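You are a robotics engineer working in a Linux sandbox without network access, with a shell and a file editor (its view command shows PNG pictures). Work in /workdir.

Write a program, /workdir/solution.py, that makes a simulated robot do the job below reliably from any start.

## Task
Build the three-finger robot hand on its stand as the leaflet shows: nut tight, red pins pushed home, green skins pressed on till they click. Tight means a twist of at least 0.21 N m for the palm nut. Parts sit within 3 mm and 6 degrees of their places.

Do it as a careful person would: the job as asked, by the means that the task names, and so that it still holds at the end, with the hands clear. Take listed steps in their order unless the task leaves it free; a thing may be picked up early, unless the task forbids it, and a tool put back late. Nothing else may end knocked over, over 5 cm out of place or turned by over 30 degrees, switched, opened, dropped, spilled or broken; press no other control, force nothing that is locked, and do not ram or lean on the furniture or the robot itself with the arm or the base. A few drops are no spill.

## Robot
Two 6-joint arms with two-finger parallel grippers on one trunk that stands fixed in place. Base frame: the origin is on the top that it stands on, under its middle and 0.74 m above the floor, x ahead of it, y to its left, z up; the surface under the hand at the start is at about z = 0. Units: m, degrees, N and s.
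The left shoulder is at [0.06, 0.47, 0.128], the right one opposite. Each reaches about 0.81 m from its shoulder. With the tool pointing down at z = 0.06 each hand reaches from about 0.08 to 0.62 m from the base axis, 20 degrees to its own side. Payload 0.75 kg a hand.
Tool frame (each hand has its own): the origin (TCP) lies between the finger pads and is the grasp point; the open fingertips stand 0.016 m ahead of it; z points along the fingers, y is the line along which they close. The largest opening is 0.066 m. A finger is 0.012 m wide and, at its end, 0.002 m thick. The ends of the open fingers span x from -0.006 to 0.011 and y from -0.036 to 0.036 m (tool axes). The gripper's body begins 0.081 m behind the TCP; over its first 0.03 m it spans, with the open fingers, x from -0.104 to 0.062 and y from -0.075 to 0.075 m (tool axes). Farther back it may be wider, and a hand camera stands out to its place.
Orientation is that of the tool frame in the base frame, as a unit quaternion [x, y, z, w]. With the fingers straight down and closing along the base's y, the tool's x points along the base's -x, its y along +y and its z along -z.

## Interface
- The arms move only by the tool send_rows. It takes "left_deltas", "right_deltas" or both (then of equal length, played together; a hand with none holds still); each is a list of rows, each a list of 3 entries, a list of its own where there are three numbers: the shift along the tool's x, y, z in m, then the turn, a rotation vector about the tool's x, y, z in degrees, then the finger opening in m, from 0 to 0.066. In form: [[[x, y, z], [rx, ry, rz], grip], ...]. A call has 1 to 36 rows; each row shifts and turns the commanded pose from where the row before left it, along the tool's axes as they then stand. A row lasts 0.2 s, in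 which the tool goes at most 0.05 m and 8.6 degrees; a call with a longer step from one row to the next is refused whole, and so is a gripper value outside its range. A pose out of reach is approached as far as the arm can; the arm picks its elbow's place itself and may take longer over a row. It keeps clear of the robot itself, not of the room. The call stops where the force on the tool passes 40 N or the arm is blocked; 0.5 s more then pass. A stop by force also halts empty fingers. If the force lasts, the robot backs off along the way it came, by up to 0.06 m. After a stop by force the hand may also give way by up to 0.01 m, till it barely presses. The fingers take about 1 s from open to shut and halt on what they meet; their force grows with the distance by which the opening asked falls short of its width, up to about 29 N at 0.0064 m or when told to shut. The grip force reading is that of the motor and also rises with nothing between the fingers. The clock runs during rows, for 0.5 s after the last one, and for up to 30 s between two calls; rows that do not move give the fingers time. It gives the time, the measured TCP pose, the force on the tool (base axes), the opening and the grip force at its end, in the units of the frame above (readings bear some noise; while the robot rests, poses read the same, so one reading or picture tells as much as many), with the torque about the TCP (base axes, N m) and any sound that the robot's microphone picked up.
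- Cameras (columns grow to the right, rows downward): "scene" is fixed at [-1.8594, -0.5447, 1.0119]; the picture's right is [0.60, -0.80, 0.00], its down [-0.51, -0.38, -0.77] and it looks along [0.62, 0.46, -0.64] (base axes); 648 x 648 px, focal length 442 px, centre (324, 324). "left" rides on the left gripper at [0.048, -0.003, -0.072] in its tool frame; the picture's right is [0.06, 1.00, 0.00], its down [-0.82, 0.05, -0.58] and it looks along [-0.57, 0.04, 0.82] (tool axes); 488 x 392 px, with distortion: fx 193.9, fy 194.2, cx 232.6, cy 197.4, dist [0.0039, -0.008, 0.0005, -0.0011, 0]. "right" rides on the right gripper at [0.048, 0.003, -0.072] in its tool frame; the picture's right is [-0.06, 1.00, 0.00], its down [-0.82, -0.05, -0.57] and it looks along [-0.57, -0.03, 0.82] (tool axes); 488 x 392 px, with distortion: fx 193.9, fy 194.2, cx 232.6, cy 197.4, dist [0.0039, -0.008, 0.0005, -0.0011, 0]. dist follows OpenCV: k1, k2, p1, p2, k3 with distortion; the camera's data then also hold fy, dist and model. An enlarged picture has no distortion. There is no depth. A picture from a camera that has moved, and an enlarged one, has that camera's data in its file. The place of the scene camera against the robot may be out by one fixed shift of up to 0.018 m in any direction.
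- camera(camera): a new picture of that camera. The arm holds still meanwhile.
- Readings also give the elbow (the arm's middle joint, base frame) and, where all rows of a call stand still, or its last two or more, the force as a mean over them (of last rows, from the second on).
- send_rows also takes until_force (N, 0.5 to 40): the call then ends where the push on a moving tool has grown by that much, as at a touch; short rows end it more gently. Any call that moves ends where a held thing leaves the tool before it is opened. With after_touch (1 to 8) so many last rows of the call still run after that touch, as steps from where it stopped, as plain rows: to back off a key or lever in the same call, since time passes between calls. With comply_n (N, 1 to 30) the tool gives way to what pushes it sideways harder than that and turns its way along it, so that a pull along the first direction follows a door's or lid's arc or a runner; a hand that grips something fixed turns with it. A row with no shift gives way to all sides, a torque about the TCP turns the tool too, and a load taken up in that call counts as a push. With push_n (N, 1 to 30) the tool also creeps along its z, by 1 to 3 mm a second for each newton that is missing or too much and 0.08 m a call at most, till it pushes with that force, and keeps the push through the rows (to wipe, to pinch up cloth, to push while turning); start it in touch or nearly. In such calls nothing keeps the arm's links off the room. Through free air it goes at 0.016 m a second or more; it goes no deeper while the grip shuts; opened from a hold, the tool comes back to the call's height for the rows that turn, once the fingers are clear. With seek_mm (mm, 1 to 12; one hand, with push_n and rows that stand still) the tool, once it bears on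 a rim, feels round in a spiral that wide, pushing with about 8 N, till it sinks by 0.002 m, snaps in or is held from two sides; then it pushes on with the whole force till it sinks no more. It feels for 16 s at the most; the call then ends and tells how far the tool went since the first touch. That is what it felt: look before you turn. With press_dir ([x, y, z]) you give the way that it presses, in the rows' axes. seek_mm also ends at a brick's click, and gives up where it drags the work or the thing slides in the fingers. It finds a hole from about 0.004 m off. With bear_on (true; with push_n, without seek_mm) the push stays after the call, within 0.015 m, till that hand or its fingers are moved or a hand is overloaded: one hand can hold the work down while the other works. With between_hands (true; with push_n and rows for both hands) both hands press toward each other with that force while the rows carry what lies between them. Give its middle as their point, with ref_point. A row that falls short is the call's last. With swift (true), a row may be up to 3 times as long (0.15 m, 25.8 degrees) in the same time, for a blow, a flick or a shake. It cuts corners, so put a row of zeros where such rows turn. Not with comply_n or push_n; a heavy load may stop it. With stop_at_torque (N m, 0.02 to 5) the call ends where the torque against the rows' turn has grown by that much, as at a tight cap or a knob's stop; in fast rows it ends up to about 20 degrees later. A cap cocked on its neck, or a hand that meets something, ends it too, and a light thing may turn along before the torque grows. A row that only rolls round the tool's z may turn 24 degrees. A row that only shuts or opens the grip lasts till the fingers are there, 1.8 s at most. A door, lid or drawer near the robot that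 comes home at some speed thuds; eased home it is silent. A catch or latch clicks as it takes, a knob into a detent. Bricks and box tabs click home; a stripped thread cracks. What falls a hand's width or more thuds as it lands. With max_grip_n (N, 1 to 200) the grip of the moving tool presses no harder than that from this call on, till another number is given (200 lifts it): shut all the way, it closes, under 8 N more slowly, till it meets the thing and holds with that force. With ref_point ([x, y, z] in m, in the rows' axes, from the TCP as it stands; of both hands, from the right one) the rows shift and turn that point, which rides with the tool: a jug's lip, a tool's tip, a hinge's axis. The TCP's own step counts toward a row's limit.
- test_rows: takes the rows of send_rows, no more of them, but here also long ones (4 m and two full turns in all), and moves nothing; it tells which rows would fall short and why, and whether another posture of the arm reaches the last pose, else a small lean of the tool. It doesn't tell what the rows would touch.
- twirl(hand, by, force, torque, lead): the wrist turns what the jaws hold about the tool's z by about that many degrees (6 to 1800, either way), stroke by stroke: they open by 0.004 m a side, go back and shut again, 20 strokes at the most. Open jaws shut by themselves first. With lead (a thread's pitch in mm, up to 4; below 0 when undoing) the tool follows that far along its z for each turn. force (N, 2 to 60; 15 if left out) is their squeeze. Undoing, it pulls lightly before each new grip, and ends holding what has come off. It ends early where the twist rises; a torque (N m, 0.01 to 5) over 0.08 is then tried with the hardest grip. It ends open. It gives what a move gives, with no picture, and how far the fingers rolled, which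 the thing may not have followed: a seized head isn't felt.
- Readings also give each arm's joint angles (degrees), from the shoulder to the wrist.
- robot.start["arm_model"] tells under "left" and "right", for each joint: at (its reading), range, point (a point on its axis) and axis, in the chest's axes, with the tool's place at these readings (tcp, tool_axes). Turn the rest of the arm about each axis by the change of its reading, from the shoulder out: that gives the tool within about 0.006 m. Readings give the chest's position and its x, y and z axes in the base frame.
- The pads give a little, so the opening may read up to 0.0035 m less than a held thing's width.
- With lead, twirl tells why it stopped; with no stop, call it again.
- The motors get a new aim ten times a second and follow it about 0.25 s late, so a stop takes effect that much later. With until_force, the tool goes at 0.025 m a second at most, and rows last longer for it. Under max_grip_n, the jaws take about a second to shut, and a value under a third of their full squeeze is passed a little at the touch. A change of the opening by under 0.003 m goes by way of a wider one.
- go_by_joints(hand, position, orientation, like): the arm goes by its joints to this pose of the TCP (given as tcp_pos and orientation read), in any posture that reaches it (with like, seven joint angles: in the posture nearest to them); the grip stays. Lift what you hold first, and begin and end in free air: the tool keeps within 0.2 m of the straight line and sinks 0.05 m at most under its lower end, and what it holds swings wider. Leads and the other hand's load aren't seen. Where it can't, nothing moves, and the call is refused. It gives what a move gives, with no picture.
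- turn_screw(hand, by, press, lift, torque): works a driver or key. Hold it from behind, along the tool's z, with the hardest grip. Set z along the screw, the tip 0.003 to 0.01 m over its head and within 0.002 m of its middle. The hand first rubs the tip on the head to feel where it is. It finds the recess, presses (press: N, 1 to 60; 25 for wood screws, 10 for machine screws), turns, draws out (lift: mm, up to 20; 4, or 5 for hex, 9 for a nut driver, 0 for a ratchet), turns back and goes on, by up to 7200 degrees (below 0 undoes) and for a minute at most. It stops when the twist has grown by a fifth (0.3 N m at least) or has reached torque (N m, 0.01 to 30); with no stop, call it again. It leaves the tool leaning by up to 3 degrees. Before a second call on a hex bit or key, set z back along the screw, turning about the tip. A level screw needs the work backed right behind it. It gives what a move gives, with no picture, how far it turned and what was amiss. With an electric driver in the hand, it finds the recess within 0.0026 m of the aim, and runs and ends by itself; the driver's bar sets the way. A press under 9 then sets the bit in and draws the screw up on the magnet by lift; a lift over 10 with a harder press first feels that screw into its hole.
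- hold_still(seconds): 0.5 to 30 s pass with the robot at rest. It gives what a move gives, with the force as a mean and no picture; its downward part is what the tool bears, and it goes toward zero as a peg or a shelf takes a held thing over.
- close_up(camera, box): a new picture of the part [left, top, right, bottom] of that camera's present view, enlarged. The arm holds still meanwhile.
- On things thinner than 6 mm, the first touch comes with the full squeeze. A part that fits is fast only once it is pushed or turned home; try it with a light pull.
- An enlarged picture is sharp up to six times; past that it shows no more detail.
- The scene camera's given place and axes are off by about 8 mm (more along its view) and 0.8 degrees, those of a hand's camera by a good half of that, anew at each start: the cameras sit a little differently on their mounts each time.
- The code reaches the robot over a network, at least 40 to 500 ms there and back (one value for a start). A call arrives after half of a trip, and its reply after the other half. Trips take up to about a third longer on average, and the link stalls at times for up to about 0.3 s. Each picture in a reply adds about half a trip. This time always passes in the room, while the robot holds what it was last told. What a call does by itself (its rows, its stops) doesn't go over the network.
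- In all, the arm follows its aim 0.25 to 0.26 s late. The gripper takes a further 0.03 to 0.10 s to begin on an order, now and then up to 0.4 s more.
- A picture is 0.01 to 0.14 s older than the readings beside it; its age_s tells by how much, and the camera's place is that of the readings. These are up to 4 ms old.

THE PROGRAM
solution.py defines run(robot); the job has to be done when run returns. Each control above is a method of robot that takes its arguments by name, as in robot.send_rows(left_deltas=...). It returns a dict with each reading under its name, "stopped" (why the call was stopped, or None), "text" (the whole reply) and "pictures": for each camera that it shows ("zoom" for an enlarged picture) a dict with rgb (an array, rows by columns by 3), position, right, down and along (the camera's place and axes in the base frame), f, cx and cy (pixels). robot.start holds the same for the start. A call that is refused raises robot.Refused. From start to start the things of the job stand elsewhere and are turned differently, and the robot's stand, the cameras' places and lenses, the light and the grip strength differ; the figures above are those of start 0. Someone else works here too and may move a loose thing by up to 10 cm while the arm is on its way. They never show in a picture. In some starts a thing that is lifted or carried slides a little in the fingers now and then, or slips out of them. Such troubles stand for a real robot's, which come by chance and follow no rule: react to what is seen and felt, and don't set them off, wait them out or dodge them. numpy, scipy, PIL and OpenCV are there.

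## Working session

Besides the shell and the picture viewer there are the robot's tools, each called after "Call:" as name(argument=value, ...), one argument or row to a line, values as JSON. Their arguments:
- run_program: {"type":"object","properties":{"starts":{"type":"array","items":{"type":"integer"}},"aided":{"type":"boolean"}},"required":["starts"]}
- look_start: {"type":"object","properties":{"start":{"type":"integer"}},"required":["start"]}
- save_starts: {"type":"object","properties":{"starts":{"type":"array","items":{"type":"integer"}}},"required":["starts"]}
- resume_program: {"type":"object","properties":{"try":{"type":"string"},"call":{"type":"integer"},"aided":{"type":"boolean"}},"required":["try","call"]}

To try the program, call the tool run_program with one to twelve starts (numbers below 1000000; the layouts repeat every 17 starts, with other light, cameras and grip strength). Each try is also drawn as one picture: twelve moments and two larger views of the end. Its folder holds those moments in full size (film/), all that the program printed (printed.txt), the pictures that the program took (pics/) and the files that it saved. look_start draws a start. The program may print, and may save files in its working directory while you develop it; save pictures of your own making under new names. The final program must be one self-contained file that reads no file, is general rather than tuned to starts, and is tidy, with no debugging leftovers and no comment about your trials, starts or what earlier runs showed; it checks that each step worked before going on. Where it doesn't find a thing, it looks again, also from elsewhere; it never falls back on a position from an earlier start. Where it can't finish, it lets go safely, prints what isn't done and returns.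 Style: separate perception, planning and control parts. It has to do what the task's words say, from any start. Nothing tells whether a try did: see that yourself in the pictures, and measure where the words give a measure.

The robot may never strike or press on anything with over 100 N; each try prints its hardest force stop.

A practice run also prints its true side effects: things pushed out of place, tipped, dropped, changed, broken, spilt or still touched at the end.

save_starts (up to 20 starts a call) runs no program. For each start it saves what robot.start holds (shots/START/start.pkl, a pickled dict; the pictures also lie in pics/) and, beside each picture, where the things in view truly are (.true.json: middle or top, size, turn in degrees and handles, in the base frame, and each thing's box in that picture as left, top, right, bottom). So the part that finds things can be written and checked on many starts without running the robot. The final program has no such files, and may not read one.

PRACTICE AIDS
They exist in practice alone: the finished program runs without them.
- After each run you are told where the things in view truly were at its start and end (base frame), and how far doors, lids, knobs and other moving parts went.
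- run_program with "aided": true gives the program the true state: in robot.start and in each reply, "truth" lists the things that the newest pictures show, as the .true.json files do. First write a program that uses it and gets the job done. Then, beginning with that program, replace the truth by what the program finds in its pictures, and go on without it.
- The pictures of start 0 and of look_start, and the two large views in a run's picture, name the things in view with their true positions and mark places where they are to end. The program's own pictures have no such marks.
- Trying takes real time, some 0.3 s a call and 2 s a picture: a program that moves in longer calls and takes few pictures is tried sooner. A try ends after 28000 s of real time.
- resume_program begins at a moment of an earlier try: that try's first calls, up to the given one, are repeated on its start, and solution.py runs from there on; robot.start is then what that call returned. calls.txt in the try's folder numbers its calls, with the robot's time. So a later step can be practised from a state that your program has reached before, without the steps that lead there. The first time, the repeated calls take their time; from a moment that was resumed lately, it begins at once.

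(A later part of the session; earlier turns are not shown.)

```bash
cd /workdir && python3 dev/drops.py 031 fails | cut -c1-220 | head -60; wc -l src/*; ls runs | tail -15
```

```text
174 nut lift tilt 7 | FAIL 4049s | stand 135. -41. | [158 182 14] 115.0 180
        v090 0.92 (171 189 15) l0; it does not get tight x3; something is in the fingers' way x2; it does not get tight x2; something is in the fingers' way
174 link lift tilt 10 | FAIL 134s | stand 135. -41. | [173 -42 94] 178.0 0; [ 225 -278 12] -170.0 92; [ 181 -328 42] -89.0 0
        v300 0.76 (218 -274 11) l93; a move fell short x9
174 link lift tilt 6 | FAIL 172s | stand 135. -41. | [173 -42 94] 178.0 0; [ 180 -267 42] 90.0 0; [ 145 -339 28] -63.0 106
        v321 0.81 (136 -339 17) l100; no grasp is within reach x3; v328 0.75 (138 -336 26) l104; no grasp is within reach x3; v335 0.75 (138 -337 26) l104
176 link lift tilt 7 | FAIL 263s | stand 144. -24. | [182 -22 94] -179.0 0; [124 9 94] 122.0 0; [ 193 -350 30] -66.0 106
        v218 0.77 (194 -343 29) l104; a move fell short; something is in the fingers' way; a move fell short; v227 0.85 (195 -347 29) l107
177 link lift tilt 9 | FAIL 136s | stand 208. -27. | [242 -44 94] -28.0 0; [ 196 -220 37] 92.0 67; [ 200 -325 42] -87.0 0
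        v181 0.80 (191 -218 33) l66
178 nut lift tilt 10 | FAIL 4567s | stand 167. -11. | [146 165 18] -140.0 160
        v088 0.86 (137 162 17) l18; it does not get tight x4; it is not on its seat; it is nowhere to be seen; something is in the fingers' way
178 link lift tilt 7 | FAIL 581s | stand 167. -11. | [206 -6 94] -175.0 0; [ 185 -298 49] -93.0 50; [ 183 -341 42] -94.0 3
        v357 0.66 (186 -314 42) l124; v369 0.67 (198 -314 32) l103; it is not in its place; v385 0.76 (205 -318 14) l86; something is in the fingers' way
179 nut lift tilt 3 | FAIL 4112s | stand 173. -11. | [ 83 153 14] -115.0 180
        v090 0.88 (88 156 13) l2; it does not get tight x3; it is not on its seat; it is nowhere to be seen; it is not on its seat
179 link lift tilt 8 | FAIL 871s | stand 173. -11. | [208 -24 94] -22.0 0; [ 250 -282 22] -131.0 112; [ 213 -337 42] -92.0 0
        v357 0.81 (260 -284 19) l110; it is not in its place; v365 0.84 (258 -127 18) l80; it is not in its place; v372 0.79 (258 -128 25) l77
180 nut lift tilt 8 | FAIL 2208s | stand 177. -68. | [145 141 14] -45.0 180
        v110 0.90 (138 138 14) l6; it does not get tight x3; something is in the fingers' way x2; it is not on its seat; something is in the fingers' way x2
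180 link lift tilt 3 | FAIL 947s | stand 177. -68. | [215 -65 94] -175.0 0; [ 225 -281 49] -86.0 50; [ 227 -324 42] -87.0 3
        v305 0.66 (222 -295 43) l124; v317 0.69 (237 -294 28) l101; it is not in its place; v333 0.66 (222 -318 42) l90; v337 0.68 (237 -295 28) l106
180 link lift tilt 10 | FAIL 342s | stand 177. -68. | [215 -65 94] -175.0 0; [ 223 -264 42] -87.0 0; [ 220 -355 26] 89.0 120
        v430 0.92 (217 -351 29) l120; a move fell short; something is in the fingers' way x2; v439 0.69 (218 -359 21) l88; something is in the fingers' way x3
181 link lift tilt 1 | FAIL 168s | stand 148. -42. | [182 -26 94] 27.0 0; [116 -21 94] -33.0 0; [ 155 -372 16] 144.0 99
        v220 0.82 (153 -372 16) l98; no grasp is within reach x3; v227 0.84 (153 -373 16) l96; no grasp is within reach x3; v234 0.86 (154 -373 16) l96
183 nut lift tilt 10 | FAIL 1400s | stand 156. -21. | [131 187 14] 130.0 180
        v080 0.89 (133 189 13) l0; it is not on the stud; it is not on its seat; v107 0.67 (172 -38 51) l114; it is not in its place
  270 src/a_geometry.py
  208 src/b_parts.py
  254 src/c_vision.py
  150 src/d_eye.py
  223 src/d_plan.py
  318 src/e_control.py
  533 src/f_job.py
 1956 total
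030_start169
030_start170
030_start171
030_start172
030_start173
031_start174
031_start175
031_start176
031_start177
031_start178
031_start179
031_start180
031_start181
031_start182
031_start183
```

```bash
cd /workdir && cat src/f_job.py
```

```text
# ======================================================================================
# Control: what one hand does with the parts
# ======================================================================================

TIGHT = 0.21        # N m
PITCH = 1.0         # of the stud's thread
WRIST_DRAG = 0.06   # N m of the twist that is read go into the wrist's own friction
SEEN = 0.58         # the share of a part's edges that has to be found
SEEN_WHOLE = 0.5    # the same for a kit or the stand, whose parts have some play
SPOTTED = 0.66      # the same for a part that may be anywhere,
SEEN_AGAIN = 0.48   # and for one that has just been found there
DETOUR = 8.0        # the cost of setting a part down to take it anew
PATIENCE = 12       # how many steps may fail with one part


def assembly(base, placed):
    shape = Shape().add(base)
    for other, pose in placed:
        shape.add(other, pose)
    return shape


def is_seated(kind, offset):
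    middle = (0, 0, kind.top / 2)
    return np.linalg.norm(carry(offset, middle) - middle) < 2.3 and lean(offset) < 4.5


class Hand:
    """One arm with its camera, the kit in front of it and its own idea of where things are."""

    def __init__(self, robot, side, board, parts, everything):
        self.arm = Arm(robot, side)
        self.eye = Eye(robot, self.arm)
        self.board, self.parts, self.everything = board, parts, everything
        self.sense = 1 if side == "left" else -1
        self.kit = self.stand = None
        self.part = self.held = None

    def kit_shape(self, without=None):
        return assembly(self.board, [(p.kind.shape, p.rest) for p in self.parts if p.state == "loose" and p is not without])

    def stand_shape(self, without=None):
        """The stand with its parts; one that has not been checked yet only hides what lies behind it."""
        return assembly(STAND, [(p.kind.shape if p.state == "built" else p.kind.shape.bulk(), p.seat)
                                for p in self.everything if p.state in ("placed", "built") and p is not without])

    def built(self, without=None):
        return Shape().add(self.stand_shape(without).add(PLATE), self.stand)

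    def scenery(self, without=None):
        return self.built(without).add(self.kit_shape(without), self.kit)

    def skyline(self):
        """The height of what stands on the bench."""
        return max([84.0] + [p.seat[2, 3] + p.kind.top + p.kind.plunge * (p.state == "placed")
                             for p in self.everything if p.state in ("placed", "built")])

    def blockers(self):
        found = [self.eye.fingers()]
        if self.part:
            found.append((self.part.kind.shape, inverse(self.eye.mount) @ self.held))
        return found

    def travel(self, tool):
        """Goes to a distant pose, with the hand and what it holds above all that stands on the bench."""
        points = np.concatenate([BODY, finger_points(OPEN)])
        if self.part:
            points = np.concatenate([points, carry(self.held, self.part.kind.shape.surface())])
        lowest = min((points @ up).min() for up in (self.arm.pose[2, :3], tool[2, :3], (0, 0, -1)))
        self.arm.travel(tool, self.skyline() + 17 - lowest)

    def retire(self):
        """Takes the hand out of the way, to its own side."""
        self.travel(shift(220, 330 * self.sense, 260) @ pointing_down(-40 * self.sense))

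    # ---- looking ----

    def register(self, fit, anew):
        calibration = self.arm.calibration
        if anew or not calibration.learn(self.arm.joints, self.eye.mount, fit):
            calibration.adopt(self.eye.pose @ fit.pose)
            if not calibration.learn(self.arm.joints, self.eye.mount, fit):
                return None
        return calibration.landmark()

    def survey(self, shape, middle, turns):
        """Searches the bench round a place for a landmark, from one viewpoint after another."""
        for aside, reach in ((45, 100), (0, 130), (80, 130), (20, 180)):
            self.travel(viewpoint(self.arm, np.array([*middle, 30]), 230 + reach, aside * self.sense))
            fit = self.eye.search(shape, [shift(*middle) @ spin(z=turn) for turn in turns], reach, self.blockers())
            pose = self.register(fit, True) if fit.score > SEEN_WHOLE and fit.count > 120 else None
            if pose is not None:
                return pose
        raise Trouble("a kit or the stand is not to be seen")

    def follow(self, shape, pose, anew, reach=12.0):
        """Looks at a landmark from where the hand is; gives its pose, or None if it is not there."""
        fit = self.eye.sight(shape, inverse(self.eye.pose) @ pose, (8, 8, 5, 2, 2, 4), self.blockers(), reach)
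        return self.register(fit, anew) if fit.score > SEEN_WHOLE and fit.count > 60 else None

    def find_kit(self):
        """Finds the kit and, by looking at it from several sides, how the joints' readings are out."""
        around = shift(120, 240 * self.sense) @ spin(z=-90) if self.kit is None else self.kit
        self.kit = self.survey(self.kit_shape(), around[:2, 3], heading(around) + np.arange(-30, 31, 6))
        for distance, aside in ((240, -10), (220, 110)):
            self.travel(viewpoint(self.arm, carry(self.kit, (0, 20, 20)), distance, aside * self.sense))
            self.see_kit(False, reach=20)

    def see_kit(self, anew, reach=12.0):
        seen = self.follow(self.kit_shape(), self.kit, anew, reach)
        self.kit = self.kit if seen is None else seen

    def find_stand(self, around):
        self.stand = self.survey(self.stand_shape(), around[:2, 3], heading(around) + np.arange(-56, 57, 8))

    def see_stand(self, anew, reach=12.0):
        """Looks at the stand from where the hand is, then from a little higher, or else searches for it."""
        seen = self.follow(self.stand_shape(), self.stand, anew, reach)
        if seen is None:
            self.arm.move(raised(self.arm.pose, 12))
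            seen = self.follow(self.stand_shape(), self.stand, True, 15)
        if seen is None:
            if self.part and self.part.kind is COVER:
                self.put_back(self.part)
            self.find_stand(self.stand)
            raise Trouble("the stand had to be found anew")
        self.stand = seen

    def play_of(self, parts):
        """How far these built parts stand off their seats, as one level shift and turn in the stand's frame."""
        back, square = inverse(self.eye.pose), slab((-10, 10), (-10, 10), [0])
        here, there = [], []
        for other in parts:
            seat, top = back @ self.stand @ other.seat, shift(z=other.kind.top)
            blockers = self.blockers() + [(self.built(without=other), back)]
            fit = self.eye.sight(other.kind.shape, seat, (0.7, 0.7, 0.05, 0.7, 0.7, 1.5), blockers, 2, seat @ top)
            offset = inverse(seat) @ fit.pose if fit.score > 0.4 and fit.count > 25 else np.eye(4)
            here.append(carry(other.seat @ top, square))
            there.append(carry(other.seat @ offset @ top, square))
        return level_match(np.concatenate(here), np.concatenate(there)) if parts else np.eye(4)

    def look_at_held(self):
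        """Measures how the part sits in the fingers, in which it may have slid or swung; tells whether it was seen."""
        back, shape, fingers = inverse(self.eye.mount), self.part.kind.shape, [self.eye.fingers()]
        pads, pose = back @ shift(PAD, 0, TIPS - 4), back @ self.held
        fit = self.eye.sight(shape, pose, (0.8, 0.5, 0.8, 1, 1.5, 1), fingers, 5, pads)
        change = np.abs(offset_of(inverse(pads) @ fit.pose @ inverse(pose) @ pads))
        if fit.score < 0.75 or (change > (1.5, 1.5, 1.5, 3, 3, 3)).any():
            swung = [pads @ spin(y=angle) @ inverse(pads) @ pose for angle in (-30, -20, -10, 10, 20, 30)]
            loose = self.eye.sight(shape, pose, (5, 0.5, 5, 1.5, 15, 1.5), fingers, 12, pads, swung)
            fit = loose if loose.score > fit.score else fit
        if fit.score < SEEN and self.part.kind in (KNUCKLE, LINK):
            fit = self.eye.sight(shape, pose @ spin(z=90), (3, 1.5, 3, 2, 8, 2), fingers, 8, pads)
        if fit.score > SEEN:
            self.held = self.eye.mount @ fit.pose
        return fit.score > SEEN

    def spot(self, part, place, reach):
        """The pose in the kit's frame of a lost part that is back in its slot or within reach of a place, or None."""
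        self.see_kit(False)
        back = inverse(self.eye.pose)
        blockers = [self.eye.fingers(), (self.scenery(), back)]
        home = self.eye.sight(part.kind.shape, back @ self.kit @ part.slot, IN_SLOT, blockers, 4)
        fit = max(home, self.eye.spot(part.kind, place, reach, blockers), key=Fit.evidence)
        if fit.score < SPOTTED:
            return None
        return part.slot if fit is home else inverse(back @ self.kit) @ fit.pose

    def look_for(self, part):
        """Searches for a part that was moved or dropped: where it was last, then on and round the stand and the kit."""
        arm, kind = self.arm, part.kind
        self.find_kit()
        arm.grip(OPEN)
        last, stand = (self.kit @ part.rest)[:2, 3], self.stand[:2, 3]
        places = [(last, 5, 115), (self.kit[:2, 3], 5, 150), (stand + (20, 90 * self.sense), 0, 160)]
        if np.linalg.norm(last - stand) < 100:
            places.insert(0, (stand, 81 if kind is COVER else 53, 65))
            with suppress(Trouble):
                self.view_seat(part, -30)
                if self.inspect(part) is not None:
                    part.state = "placed"
                    return
        for middle, height, reach in places:
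            for aside in (0, 70, -50):
                self.travel(viewpoint(arm, np.array([*middle, height]), 170 + reach, (aside + 10 * len(part.tried)) * self.sense))
                rest = self.spot(part, (*middle, height), reach)
                if rest is not None:
                    part.state, part.rest = "loose", rest
                    return
        raise Trouble("it is nowhere to be seen")

    # ---- fetching ----

    def onward(self, part, clutter, held):
        """The cost of going on with a part that is held so, and whether that is to its seat or first to a new grasp."""
        arm, kind = self.arm, part.kind
        direct = best_seating(arm, kind, self.stand @ part.seat, clutter, self.skyline(), held)[0]
        if direct < DETOUR or part.rest is part.slot:
            return direct, "held"
        detour = DETOUR + min(best_setting_down(arm, kind, self.kit @ part.slot, clutter, held)[0], 40)
        return min((direct, "held"), (detour, "ill held"))

    def take_hold(self, part, resting, leeway):
        """Grips a part that is expected in this pose; tells whether it was there."""
        arm, kind, scenery = self.arm, part.kind, self.scenery(without=part)
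        clutter = Clutter(scenery)
        grasp, width, state = choose_grasp(arm, part, resting, clutter, partial(self.onward, part, clutter))
        part.tried.append(grasp)
        arm.opening = width + kind.spare
        self.travel(raised(resting @ grasp, 45))
        back = inverse(self.eye.pose)
        fit = self.eye.sight(kind.shape, back @ resting, leeway, [self.eye.fingers(), (scenery, back)], 10,
                             back @ kind.shape.middle(resting))
        if fit.score < (SEEN if leeway is IN_SLOT else SEEN_AGAIN):
            return False
        resting = self.eye.pose @ fit.pose
        way = Approach(resting @ grasp, (PAD, 0, TIPS))
        arm.move(way.at(14 if leeway is IN_SLOT else 42), speed=40)
        if arm.lower(way, 0) > 3.5:
            arm.move(way.at(45), speed=30, free=False)
            raise Trouble("something is in the fingers' way")
        arm.relax()
        arm.settle(way, 0, 1.0)
        self.held = inverse(arm.pose) @ resting
        self.held[1, 3] = inverse(grasp)[1, 3]
        arm.grip(0)
        if not width - 4 < arm.gap < width + 2:
            arm.grip(width + kind.spare)
            raise Trouble("the fingers did not close on it")
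        self.part, part.state = part, state
        return True

    def fetch(self, part):
        arm = self.arm
        if not self.take_hold(part, self.kit @ part.rest, IN_SLOT if part.rest is part.slot else (LEVEL, ASKEW)):
            part.state = "lost"
            raise Trouble("it is not in its place")
        arm.move(raised(arm.pose, 30), speed=30, free=False)
        arm.move(raised(arm.pose, 25))

    def check_hold(self):
        """Notes it if the part has slipped out of the fingers."""
        arm, part = self.arm, self.part
        arm.grip(0)
        if arm.gap < 0.4 * part.kind.width:
            part.state, part.rest = "lost", inverse(self.kit) @ arm.pose @ self.held
            part.tool, self.part = inverse(self.stand) @ arm.pose, None

    def put_back(self, part):
        """Sets the held part down in its slot, from where it can be taken anew."""
        arm, kind = self.arm, part.kind
        cost, slot = best_setting_down(arm, kind, self.kit @ part.slot, Clutter(self.scenery()), self.held)
        if cost >= 100:
            return self.lay_down(part)
        turn = inverse(self.kit) @ slot
        self.travel(raised(slot @ inverse(self.held), 45))
        self.look_at_held()
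        self.see_kit(True)
        way = Approach(self.kit @ turn @ inverse(self.held), carry(self.held, (0, 0, kind.foot)))
        if kind in (LINK, CORE):
            way = arm.peck(way, kind.plunge, range(16))
            if way is None:
                return self.lay_down(part)
        arm.settle(way, min(arm.left_of(way), 6), 0.7, free=False)
        arm.lower(way, -1)
        self.let_go(part, "loose")
        part.rest = part.slot
        self.withdraw()

    def lay_down(self, part):
        """Lays the held part on a free part of the bench."""
        self.travel(raised(best_laying_down(self.arm, self.stand, Clutter(self.scenery())), 45))
        self.set_down(part)

    def set_down(self, part):
        """Lowers the held part till something bears it, and lets go."""
        arm = self.arm
        arm.lower(Approach(raised(arm.pose, -carry(arm.pose, (PAD, 0, TIPS))[2]), (PAD, 0, TIPS)), 2)
        part.rest = inverse(self.kit) @ arm.pose @ self.held
        self.let_go(part, "loose")
        self.withdraw()

    # ---- fitting ----

    def way_to(self, seat):
        return Approach(seat @ inverse(self.held), carry(self.held, (0, 0, self.part.kind.foot)), seat[:3, 2])

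    def bring(self, part):
        """Carries the held part over its seat; gives the pose that it is to take, in the stand's frame."""
        kind = part.kind
        cost, seat = best_seating(self.arm, kind, self.stand @ part.seat, Clutter(self.built()), self.skyline(), self.held)
        if cost >= 100:
            part.state = "ill held"
            raise Trouble("its seat is out of reach with this grasp")
        turn = inverse(self.stand) @ seat
        self.travel(raised(hovering(kind, seat, self.skyline()), 45 * (kind is PIN)) @ inverse(self.held))
        self.see_stand(True)
        return turn

    def aim(self, part, turn):
        """Gives the way on to the seat, by what the camera sees of the held part and of what it goes onto."""
        if not self.look_at_held():
            raise Trouble("it is not to be seen in the fingers")
        self.see_stand(False, reach=5)
        return self.way_to(self.stand @ self.play_of(part.onto) @ turn)

    def start_in(self, part, turn):
        """Starts the held part into or onto its seat, taking aim anew after a few misses; gives the way on."""
        arm, kind, way = self.arm, part.kind, self.way_to(self.stand @ turn)
        for look in range(4):
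            arm.settle(way, kind.plunge + kind.standoff, 2.0)
            way = self.aim(part, turn)
            entered = arm.peck(way, kind.plunge, (0, 2 * look + 1, 2 * look + 2))
            if entered:
                return entered
        raise Trouble("it does not go in")

    def press(self, part, way):
        """Presses the held part on, harder and harder, till it is there."""
        arm, kind = self.arm, part.kind
        short = PIN_SHORT * (kind is PIN)
        gap = arm.lower(way, short)
        for force in {PIN: (1, 2.5, 4), SKIN: (5, 9, 13, 17, 22, 28)}.get(kind, (5, 10, 14)):
            gap = arm.press(way, max(gap - 5, short - 1), force)
            part.fast = kind is SKIN and "snap" in " ".join(arm.heard)
            if part.fast or (gap < short + 1.2 and kind is not SKIN):
                return
        if kind is SKIN:
            raise Trouble("it does not click")
        if gap > short + 2.5:
            raise Trouble("it sticks short of its seat")

    def fit(self, part):
        arm, kind = self.arm, part.kind
        self.look_at_held()
        if kind is not PIN and carry(inverse(self.held), (PAD, 0, TIPS))[2] > kind.tips + 6:
            part.state = "ill held"
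            raise Trouble("it has slid to the fingertips")
        way = self.start_in(part, self.bring(part))
        arm.heard.clear()
        try:
            if kind is not NUT:
                self.press(part, way)
        except Trouble:
            arm.move(arm.pose, way.at(kind.plunge + 9), speed=20, free=False)
            raise
        gap = arm.left_of(way)
        if kind is KNUCKLE:     # the cover goes on only if the knuckles stand in the middle of their pockets
            arm.move(way.at(gap + 1.2), free=False)
            arm.settle(way, gap + 1.2, 0.2, free=False)
        if kind is NUT:
            self.screw_down(part, gap)
        else:
            self.let_go(part, "placed")
        if kind is PIN:
            self.push_pin(part, gap, 3.5)
        self.withdraw()

    def let_go(self, part, state):
        arm = self.arm
        arm.relax()
        arm.grip(max(arm.gap, part.kind.width - 3) + part.kind.release)
        part.state, part.tool, self.part = state, inverse(self.stand) @ arm.pose, None

    def withdraw(self):
        arm = self.arm
        arm.move(arm.pose @ shift(z=-30), raised(arm.pose @ shift(z=-30), 15), speed=40)

    def push_pin(self, part, gap, firm):
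        """Pushes a pin that sticks out by this much home with the shut fingertips, with this force at least."""
        arm, seat, tool = self.arm, self.stand @ part.seat, self.stand @ part.tool
        edge = np.array([PAD - 5 * np.sign(tool[:3, 0] @ seat[:3, 2]), 0, TIPS - 3])
        tool[:3, 3] += carry(seat, (0, 0, PIN.top)) - carry(tool, edge)
        way = Approach(tool, edge, seat[:3, 2])
        if arm.pose[2, 3] > tool[2, 3] + 15:
            self.travel(raised(way.at(gap + 6), 40))
        arm.move(way.at(gap + 6), speed=30)
        arm.grip(0.5)
        arm.settle(way, gap + 5, 1.0)
        for force in (2, 3.5, 5, 7, 9):
            gap = arm.press(way, max(gap - 8, -1), force)
            if force >= firm and gap < 1.8:
                break
        arm.move(way.at(10), speed=30, free=False)
        arm.opening, part.fast = 30, True

    # ---- checking ----

    def view_seat(self, part, aside):
        self.travel(viewpoint(self.arm, (self.stand @ part.seat)[:3, 3], 200, aside, 0 if part.kind is PIN else 30))

    def inspect(self, part):
        """How a part lies against its seat, or None if it is not there. A fault has to show from two places."""
        kind, faults = part.kind, []
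        leeway = (0.4, 0.4, 5, 1, 1, 0.01) if kind is PIN else (1, 1, 5, 2, 2, 2 if kind.turns else 0.01)
        for aside in (None, 0, 60, -60):
            if aside is not None:
                self.view_seat(part, aside)
            self.see_stand(True)
            back = inverse(self.eye.pose)
            seat = back @ self.stand @ part.seat
            proud = [seat @ shift(z=kind.plunge * share) for share in (0.3, 0.6)]
            blockers = [self.eye.fingers(), (self.built(without=part), back)]
            fit = self.eye.sight(kind.shape, seat, leeway, blockers, 6, None, proud, -2.2)
            if fit.score > SEEN and fit.count > 20:
                offset = inverse(seat) @ fit.pose
                if is_seated(kind, offset) or faults:
                    return offset
                faults.append(offset)
        return faults[0] if faults else None

    def finish(self, part):
        """Checks a part that was let go of on its seat, and does what is still wanting."""
        kind, offset = part.kind, self.inspect(part)
        if offset is None:
            part.state, part.rest = "lost", inverse(self.kit) @ self.stand @ part.seat
            raise Trouble("it is not on its seat")
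        if kind is SKIN and part.fast or is_seated(kind, offset) and (part.fast or kind not in (NUT, PIN, SKIN)):
            part.state = "built"
            return
        if kind is PIN:
            self.push_pin(part, offset[2, 3], 5)
        elif self.take_hold(part, self.stand @ part.seat @ offset, (LEVEL, ASKEW)):
            if kind is NUT:
                self.screw_down(part, offset[2, 3])
            else:
                self.arm.move(raised(self.arm.pose, kind.plunge + 10), speed=20, free=False)
                raise Trouble("it was not seated")
        self.withdraw()
        raise Trouble("it was not home")

    # ---- the nut ----

    def regrip_nut(self, seat, height):
        """Turns the open hand back and grips the nut again; gives its height over its seat."""
        arm = self.arm
        arm.roll(stroke_ends(arm)[0], 24, rest=3)
        fit = self.eye.sight(NUT.shape, inverse(self.eye.pose) @ raised(seat, height), (1.5, 1.5, 1, 0.3, 0.3, 0.01),
                             [self.eye.fingers()], 4)
        if fit.score < SEEN:
            raise Trouble("it is not on the stud")
        nut, tool = self.eye.pose @ fit.pose, arm.pose
        tool[:3, 3] = carry(nut, (0, 0, NUT.tips + 1 + TIPS))
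        arm.settle(Approach(tool, (0, 0, TIPS)), 0, 0.6)
        arm.grip(0)
        return (inverse(seat) @ nut)[2, 3]

    def tighten(self):
        """Turns on in small steps till the twist is there or the fingers creep off; gives the greatest twist."""
        arm, twists, start = self.arm, [0.0, 0.0], self.arm.pose[:2, 3]
        for _ in range(min(14, stroke_ends(arm)[1] // 2)):
            arm.roll(2.5, 1.25, rest=3)
            twists.append(-arm.twist - WRIST_DRAG)
            if np.mean(twists[-3:]) > 1.35 * TIGHT or np.linalg.norm(arm.pose[:2, 3] - start) > 1.2:
                break
        return np.convolve(twists + [0.0], np.ones(3) / 3, "valid").max()

    def screw_down(self, part, height):
        """Runs the held nut down the stud, stroke by stroke, tightens it and lets go."""
        arm, seat, margin = self.arm, self.stand @ part.seat, 0.25
        for _ in range(20):
            arm.move(raised(arm.pose, -1.5 if height > 4.5 else 0), free=False)
            before = arm.joints[5]
            ran = arm.roll(max(stroke_ends(arm)[1], 5), 12 if height > 1.5 else 4, stop_at_torque=0.15)
            height -= abs(arm.joints[5] - before) / 360 * PITCH
            if arm.gap < NUT.width - 6:
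                raise Trouble("the fingers slid off it")
            if not ran and height < 1.5:
                part.fast, margin = self.tighten() > (1 + margin) * TIGHT, 0.7 * margin
            self.let_go(part, "placed")
            if part.fast:
                return
            height = self.regrip_nut(seat, height)
        arm.grip(arm.gap + 9)
        raise Trouble("it does not get tight")


# ======================================================================================
# The job
# ======================================================================================

def install(hand, part):
    """Takes one part from the kit to its seat, going back a step wherever one does not work."""
    steps = {"lost": hand.look_for, "loose": hand.fetch, "ill held": hand.put_back, "held": hand.fit, "placed": hand.finish}
    troubles = 0
    for _ in range(3 * PATIENCE):
        try:
            steps[part.state](part)
        except Trouble as trouble:
            print(f"{part.kind.name}: {trouble}")
            troubles += 1
            if hand.part:
                hand.check_hold()
            if troubles % 3 == 0:
                part.state = {"held": "ill held", "loose": "lost"}.get(part.state, part.state)
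        if part.state == "built":
            return
        if troubles > PATIENCE:
            break
    raise Trouble(f"a {part.kind.name} could not be fitted")


def leave(hand):
    """Sets down whatever the hand holds and takes it out of the way."""
    for step in (hand.put_back, hand.set_down):
        if hand.part:
            with suppress(Trouble):
                step(hand.part)
    for _ in range(3):
        with suppress(Trouble):
            return hand.retire()
    print(f"The {hand.arm.side} hand could not be taken clear.")


def run(robot):
    palm, digits = leaflet()
    parts, stand = palm + digits, shift(175, -35)
    for side, board, share in (("left", make_knuckle_kit(), palm), ("right", make_finger_kit(), digits)):
        hand = Hand(robot, side, board, share, parts)
        try:
            hand.find_kit()
            hand.find_stand(stand)
            for part in share:
                install(hand, part)
            stand = hand.stand
        except Trouble as trouble:
            print(f"Giving up ({trouble}). Not done:", ", ".join(p.kind.name for p in parts if p.state != "built"))
            return
        finally:
            leave(hand)
    print("The hand is built.")
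```

```bash
cd /workdir && python3 dev/drops.py 031 | grep -E " nut " | cut -c1-160; grep -E "^(PART|DROP|SAID|RESULT|TWIST|REGRIP|INSPECT|TRUE)" runs/031_start174/log.txt | awk '/nut/{f=1} f' | cut -c1-170 | head -90
```

```text
174 nut lift tilt 8 | ok 56s | stand 135. -41. | [161 141 14] -95.0 0
174 nut lift tilt 7 | FAIL 4049s | stand 135. -41. | [158 182 14] 115.0 180
175 nut lift tilt 6 | ok 166s | stand 191. -31. | [144 113 21] -172.0 90
175 nut lift tilt 1 | ok 427s | stand 191. -31. | [180 123 14] -33.0 0
176 nut lift tilt 0 | ok 56s | stand 144. -24. | [158 175 17] -77.0 30
176 nut lift tilt 9 | ok 262s | stand 144. -24. | [147 168 17] -124.0 24
177 nut lift tilt 4 | ok 64s | stand 208. -27. | [134 153 14] -79.0 0
177 nut lift tilt 9 | ok 240s | stand 208. -27. | [134 154 14] -59.0 0
178 nut lift tilt 5 | ok 62s | stand 167. -11. | [185 142 14] -131.0 180
178 nut lift tilt 10 | FAIL 4567s | stand 167. -11. | [146 165 18] -140.0 160
179 nut lift tilt 10 | ok 62s | stand 173. -11. | [124 161 17] -104.0 26
179 nut lift tilt 3 | FAIL 4112s | stand 173. -11. | [ 83 153 14] -115.0 180
180 nut lift tilt 2 | ok 55s | stand 177. -68. | [185 152 14] -51.0 180
180 nut lift tilt 8 | FAIL 2208s | stand 177. -68. | [145 141 14] -45.0 180
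181 nut lift tilt 8 | ok 63s | stand 148. -42. | [130 173 14] 116.0 180
181 nut lift tilt 9 | ok 264s | stand 148. -42. | [ 96 107 14] 152.0 0
182 nut lift tilt 2 | ok 57s | stand 159. -50. | [116 124 14] -30.0 180
183 nut lift tilt 1 | ok 62s | stand 156. -21. | [145 150 14] -90.0 0
183 nut lift tilt 10 | FAIL 1400s | stand 156. -21. | [131 187 14] 130.0 180
PART nut 4 loose t523 call 273
DROP nut lift tilt 8
SAID x: DROP
PART nut 4 lost t555 call 289
PART nut 4 loose t580 call 301
RESULT nut:ok 56s
PART nut 4 ill held t610 call 315
PART nut 4 loose t626 call 324
DROP nut lift tilt 7
SAID x: DROP
PART nut 4 lost t651 call 338
PART nut 4 loose t677 call 350
PART nut 4 held t708 call 364
REGRIP -2.07 gap 27.0
REGRIP -2.85 gap 27.0
REGRIP -2.66 gap 27.0
REGRIP -2.56 gap 27.3
REGRIP -2.29 gap 27.9
REGRIP -2.15 gap 27.9
REGRIP -2.19 gap 27.7
REGRIP -2.06 gap 28.7
REGRIP -2.29 gap 28.7
REGRIP -2.53 gap 29.0
REGRIP -2.56 gap 28.8
REGRIP -2.41 gap 27.2
REGRIP -2.62 gap 27.2
REGRIP -2.39 gap 27.0
REGRIP -2.57 gap 27.0
REGRIP -2.34 gap 27.0
REGRIP -2.53 gap 27.3
REGRIP -2.45 gap 27.2
REGRIP -2.46 gap 27.2
REGRIP -2.37 gap 27.0
SAID nut: it does not get tight
PART nut 4 placed t1364 call 591
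INSPECT [-0.35  0.03 -2.19  0.5   0.24  0.  ]
REGRIP -2.48 gap 28.6
REGRIP -2.61 gap 29.0
REGRIP -2.62 gap 29.0
REGRIP -2.56 gap 27.0
REGRIP -2.70 gap 26.9
REGRIP -2.70 gap 27.2
REGRIP -2.55 gap 27.2
REGRIP -2.62 gap 27.7
REGRIP -2.55 gap 26.9
REGRIP -2.58 gap 27.2
REGRIP -2.70 gap 27.6
REGRIP -2.54 gap 27.0
REGRIP -2.65 gap 27.2
REGRIP -2.48 gap 27.2
REGRIP -2.48 gap 27.0
REGRIP -2.40 gap 27.2
REGRIP -2.49 gap 27.7
REGRIP -2.40 gap 27.9
REGRIP -2.23 gap 27.0
REGRIP -2.52 gap 27.0
SAID nut: it does not get tight
PART nut 4 placed t2009 call 815
INSPECT [-0.66  0.08 -1.94  0.69  0.04  0.  ]
REGRIP -2.25 gap 28.8
REGRIP -2.17 gap 26.9
REGRIP -2.28 gap 27.0
REGRIP -2.01 gap 26.9
REGRIP -2.15 gap 27.0
REGRIP -2.16 gap 27.0
REGRIP -2.15 gap 26.9
REGRIP -2.22 gap 26.9
REGRIP -2.28 gap 26.9
REGRIP -1.96 gap 26.9
REGRIP -2.35 gap 26.9
REGRIP -2.09 gap 26.9
REGRIP -2.15 gap 26.9
REGRIP -2.20 gap 27.0
REGRIP -2.23 gap 27.0
REGRIP -2.32 gap 26.9
REGRIP -2.28 gap 26.9
REGRIP -2.22 gap 26.9
REGRIP -2.23 gap 27.2
REGRIP -2.17 gap 28.4
SAID nut: it does not get tight
PART nut 4 placed t2634 call 1039
INSPECT [-0.26  0.47 -1.59 -0.12 -0.24 -0.  ]
SAID nut: something is in the fingers' way
PART nut 4 placed t2659 call 1051
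INSPECT [-0.25  0.45 -1.57 -0.15 -0.31 -0.  ]
SAID nut: something is in the fingers' way
PART nut 4 placed t2677 call 1062
INSPECT [-0.24  0.48 -1.62 -0.11 -0.42  0.  ]
REGRIP -2.42 gap 29.0
REGRIP -2.54 gap 26.9
```

```bash
cd /workdir && cat src/b_parts.py; cat dev/exp_drop4.py
```

```text
# ======================================================================================
# The parts, as measured. Each has its origin in the middle of the face that it comes to rest on.
# ======================================================================================

def dome(radius, z):
    return [(radius * np.cos(a), z + radius * np.sin(a)) for a in np.radians([0, 6, 12, 18, 26, 35, 45, 60, 75, 85])]


def make_stand():
    shape = Shape().turned([(60, 36.1), (60, 50)], spacing=2).turned([(2.85, 50), (2.85, 82.1), (2, 83.2)])
    for k in range(3):
        shape.add(Shape().rim(31.1, 25.1, 50), spin(z=120 * k) @ shift(38))
    for k in range(4):
        shape.add(Shape().turned([(4.4, 14), (4.4, 18.8)]), spin(z=90 * k) @ shift(54.1, 54.1))
    return shape


def make_knuckle():
    half = [(15, 1), (15, 9.9), (10.95, 9.9), (10.95, 41)]
    shape = Shape().box(30, 23.8, 1, 9.9).box(21.9, 23.8, 9.9, 41).bulk().rim(12.3, 10.6, 41)
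    shape.prism(half + [(-x, z) for x, z in reversed(half)], 23.8)
    for side in (90, -90):
        shape.add(Shape().ring(3.1, 11.9), shift(z=30.1) @ spin(x=side))
    return shape


def make_cover():
    shape = Shape().turned([(59.85, 0), (59.85, 5)], spacing=2)
    for k in range(3):
        shape.window(spin(z=120 * k) @ shift(38), 23.3, 25.35, 0, 5)
    return shape.turned([(14.8, 5), (14.8, 23)]).ring(3.55, 23)


def make_nut():
    return Shape(detail=3.5).turned([(14.8, 1.8), (14.8, 13.9)]).ring(3.25, 13.9)


def make_link():
    shape = Shape().box(21.95, 19.95, 0, 45.7, fillet=1.05).ring(4.42, 45.7).box(11.5, 9.8, -21, 0)
    for side in (90, -90):
        for z in (8.25, 28.3):
            shape.add(Shape().ring(2.75, 10.25), shift(z=z) @ spin(x=side))
    return shape


def make_pin():
    head = Shape().turned([(5.65, 0), (6.52, 0.87), (6.52, 11.25), (5.72, 12.05)])
    return head.turned([(2, -24.8), (2.63, -23.8), (2.63, 0)])


def make_core():
    shape = Shape().turned([(3, -9), (4, -8), (4, 0)]).turned([(9.42, 0), (9.42, 8.8), (8.9, 9.6)])
    return shape.turned([(5.97, 9.6)] + dome(5.97, 21.3))


def make_skin():
    ball = Shape().turned([(9.4 * np.cos(a), 9.4 * np.sin(a)) for a in np.radians(np.arange(-84, 85, 12))])
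    return Shape().turned([(9.4, 0)] + dome(9.4, 17.6)).add(ball, shift(z=17.6) @ spin(x=90))


def make_knuckle_kit():
    return Shape().box(220, 220, 0, 7, spacing=4)


def make_finger_kit():
    shape = Shape().box(200, 220, 0, 7, spacing=4)
    for x in (-62, 0, 62):
        shape.add(Shape().box(20.3, 18.4, 7, 29.6), shift(x, 80)).add(Shape().box(16.3, 16.3, 7, 17.6), shift(x, -32))
        shape.add(Shape().turned([(4.3, 7), (4.3, 14)]), shift(x, -76.1))
    return shape


def make_finger_outlines(gap):
    """The outlines of both fingertips as their camera sees them, in the tool's frame."""
    shape, facing = Shape(), (0.5, 0, -1)
    for side in (1, -1):
        y = gap / 2
        shape.line((-2.35, side * (y + 0.1), 15), (-16, side * (y + 4), -24), facing, facing, 1.0)
        shape.line((-2, side * y, 16), (8, side * y, 16), facing, facing, 0.6)
        shape.line((7.8, side * (y + 2.4), 15), (13.1, side * (y + 13), -9), facing, facing, 1.0)
    return shape


def slab(xs, ys, zs):
    return [(x, y, z) for x in xs for y in ys for z in zs]


TIPS = 16.0     # from the tool's origin to the fingertips
PAD = 3.0       # the middle of a fingertip, along the tool's x
WEDGE = slab((-2, 8), (0, 2), [16]) + slab((-19.5, 22.5), (4.5, 26), [-38]) + slab((-27, 26), (6.5, 28), [-63])
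LOBE = slab((20, 30), (5, 27), [-44]) + slab((20, 33), (6, 28), [-54]) + slab((20, 29), (6.5, 28), [-66])
BLOCKS = (slab((-17, 23), (-75, -40, 0, 40, 75), (-81, -105)), slab((45, 62), (-9, 9), (-70, -90)),
          slab((-60, -82, -104), (-32, 0, 32), (-100, -140)), slab((-28, 0, 28), (-28, 0, 28), (-105, -170, -230)))
BODY = np.concatenate(BLOCKS).astype(float)


@cache
def make_fingers(gap):
    """Both fingers as solids."""
    shape = Shape()
    for side in (1, -1):
        for corners in (WEDGE, LOBE):
            shape.hull((np.array(corners) + (0, gap / 2, 0)) * (1, side, 1))
    return shape


def make_body():
    """The gripper's body and the wrist as solids."""
    shape = Shape()
    for corners in BLOCKS:
        shape.hull(corners)
    return shape


@cache
def finger_points(gap, upto=TIPS):
    """Points all through both fingers, up to this far along the tool."""
    corners = np.array(WEDGE) + (0, gap / 2, 0)
    one, other = np.triu_indices(len(corners), 1)
    points = np.concatenate([corners[one] + share * (corners[other] - corners[one]) for share in np.linspace(0, 1, 13)])
    points = np.concatenate([points[points[:, 2] <= upto], np.array(LOBE) + (0, gap / 2, 0)])
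    return np.concatenate([points, points * (1, -1, 1)])


def make_surroundings():
    """The robot's own mast, which leans back from its foot, and the far part of the bench, where the leaflet stands."""
    shape = Shape().hull(slab((345, 600), (-330, 250), [0]) + slab((440, 600), (-330, 250), [270]))
    shape.turned([(60, 0), (60, 30), (48, 70), (36, 115)])
    return shape.add(Shape().turned([(22, 0), (22, 600)]), shift(-18, 0, 100) @ spin(y=-16.7))


@dataclass(eq=False)
class Kind:
    """What is known of one sort of part, in its own frame."""
    name: str
    shape: Shape
    turns: tuple        # the turns about z that leave it alike; none for a round part
    width: float        # between the fingers
    tips: float         # where the fingertips grip it
    foot: float         # its lowest point
    top: float
    plunge: float       # the way from the first touch to its seat
    tilts: tuple        # the (lean, roll) with which it may come to rest, the three likeliest first
    spare: float = 11.0     # how much wider the fingers open to take it
    release: float = 9.0    # and to let go of it
    standoff: float = 9.0   # how far before the first touch the camera takes aim
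    colour: tuple = ()      # its hue and the heights between which it has it; none for a grey part


KNUCKLE = Kind("knuckle", make_knuckle(), (0, 180), 23.8, 27, 0, 41, 10, ((0, 0), (90, 90), (97, 0)), colour=(212, 0, 42))
COVER = Kind("cover", make_cover(), (0, 120, 240), 29.6, 14.5, 0, 23, 31, ((0, 0),), release=5, standoff=5)
NUT = Kind("nut", make_nut(), (), 29.7, 5, 0, 14, 10, ((0, 0), (25, 0), (90, 0)), colour=(39, 0, 14))
LINK = Kind("link", make_link(), (0, 180), 19.8, 33, -21, 45.7, 21,
            ((0, 0), (90, 0), (90, 90), (90, 30), (90, 60), (90, 120), (90, 150), (110, 0), (110, 90)))
PIN = Kind("pin", make_pin(), (), 13.0, 0, -24.8, 12, 25, ((81, 0), (90, 0), (101, 0)), spare=8, colour=(3, 0.5, 13))
CORE = Kind("core", make_core(), (), 18.8, 3.5, -9, 27.3, 9, ((0, 0), (106, 0), (124, 0), (90, 0)), colour=(39, 0.5, 9.5))
SKIN = Kind("skin", make_skin(), (), 18.8, 7, 0, 27, 17, ((0, 0), (90, 0)), colour=(145, 0, 28))


@dataclass(eq=False)
class Part:
    """One part with its place in the kit and its seat on the stand."""
    kind: Kind
    slot: np.ndarray
    seat: np.ndarray
    onto: list              # the parts that it goes into or onto

    def __post_init__(self):
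        self.state = "loose"    # then "held", "placed" and "built"; "lost" while it has to be searched for
        self.rest = self.slot   # where it was last known to be, in the kit's frame
        self.tool = None        # where the hand let go of it, in the stand's frame
        self.fast = False       # whether it was felt or heard to go home
        self.tried = []         # the grasps with which it has been taken


def leaflet():
    """The parts in the order of their assembly, for the knuckle kit and for the finger kit."""
    fingers = [(k - 1, spin(z=120 * k) @ shift(38)) for k in range(3)]
    knuckles = [Part(KNUCKLE, shift(66 * x, -62, 7), at @ shift(z=40), []) for x, at in fingers]
    cover = Part(COVER, shift(-38, 38.2, 7) @ spin(z=90), shift(z=50), knuckles)
    nut = Part(NUT, shift(68, 55, 7), shift(z=73), [])

    def three(kind, slot, seat, below):
        return [Part(kind, shift(62 * x) @ slot, at @ seat, [other]) for (x, at), other in zip(fingers, below)]

    links = three(LINK, shift(0, 80, 29.7), shift(z=81), knuckles)
    pins = three(PIN, shift(0, 16, 13.75) @ spin(x=90), shift(0, 12.4, 69.9) @ spin(x=-90), knuckles)
    cores = three(CORE, shift(0, -32, 17.7), shift(z=127.2), links)
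    skins = three(SKIN, shift(0, -76.1, 7.45), shift(z=137.2), cores)
    return knuckles + [cover, nut], links + pins + cores + skins


def restings(kind, tilts):
    """The poses in which a loose part rests on a level face with these tilts, with its middle over the origin."""
    poses = []
    for tilt, roll in tilts:
        pose = spin(y=tilt) @ spin(z=roll)
        pose = inverse(kind.shape.middle(pose)) @ pose
        pose = shift(z=-carry(pose, kind.shape.surface())[:, 2].min()) @ pose
        period = 360 if tilt else 360 // len(kind.turns) if kind.turns else 1
        poses += [spin(z=yaw) @ pose for yaw in range(0, period, 12)]
    return poses


STAND, GRIPPER, SURROUNDINGS = make_stand(), make_body(), make_surroundings()
PLATE = Shape().box(130, 130, 4, 14, spacing=3)     # the stand's foot, whose edges are too blunt to aim by

_fetch, _fit = Hand.fetch, Hand.fit
PLAN = {}
def fit(hand, part):
    i = hand.everything.index(part)
    if not PLAN.get(i): return _fit(hand, part)
    if getattr(part, "dropped", 0):
        log("RESULT", part.kind.name + ":ok", "%.0fs" % (hand.arm.reply["clock"] - part.t0)); OUT.append(part.kind.name[0] + "+"); part.dropped = 0
    if part.rest is not part.slot:
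        part.loops = getattr(part, "loops", 0) + 1
        if part.loops > 2: PLAN[i] = 0
        else: part.state = "ill held"
        return
    PLAN[i] -= 1; rng = PLAN["rng"]; arm = hand.arm
    tilt = rng.uniform(0, 5 if part.kind is COVER else 10); a = rng.uniform(0, 6.28)
    arm.move(shift(*rng.normal(0, 2, 2), rng.uniform(-30, -15)) @ arm.pose @ spin(tilt * np.cos(a), tilt * np.sin(a)))
    arm.grip(arm.gap + rng.uniform(4, 12))
    try: arm.move(raised(arm.pose, 20))
    except Trouble: pass
    log("DROP", part.kind.name, "lift", "tilt %.0f" % tilt)
    hand.check_hold()
    for e in arm.robot.camera(camera="scene").get("truth", []):
        if part.kind.name in e["name"] and "kit" not in e["name"]: log("  TRUE", e["name"], np.array(e["centre"]) * 1000, e.get("yaw"), e.get("tilt"))
    part.dropped, part.t0, part.tried = 1, arm.reply["clock"], []
    log("SAID x: DROP")
Hand.fit = fit
import builtins
OUT = []
def print(*a, **k):
    if k.get("file"): builtins.print(*a, **k)
    else: log("SAID", *a)
def main(robot):
    rng = PLAN["rng"] = np.random.default_rng(int(robot.start["pictures"]["left"]["rgb"].sum()))
    PLAN.update({int(rng.integers(3)): 2, 3: 1, 4: 2, 5: 2, 6: 2, 7: 2})
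    palm, digits = leaflet(); parts, stand = palm + digits, shift(175, -35)
    for side, board, share in (("left", make_knuckle_kit(), palm), ("right", make_finger_kit(), digits)):
        hand = Hand(robot, side, board, share, parts)
        hand.find_kit(); hand.find_stand(stand)
        for part in share[:4 if side == "right" else 5]:
            needs = part.onto + ([digits[share.index(part) - 3]] if part.kind is PIN else [palm[3]] if part.kind is NUT else [])
            if any(p.state != "built" for p in needs): continue
            part.t0 = hand.arm.reply["clock"]
            try: install(hand, part)
            except Trouble: leave(hand)
            if getattr(part, "dropped", 0) or part.state != "built":
                OUT.append(part.kind.name[0] + ("+" if part.state == "built" else "FAIL"))
                log("RESULT", part.kind.name + (":ok" if part.state == "built" else ":FAIL"), "%.0fs" % (hand.arm.reply["clock"] - part.t0))
        stand = hand.stand
        leave(hand)
    builtins.print(*OUT)
PATIENCE = 8
```

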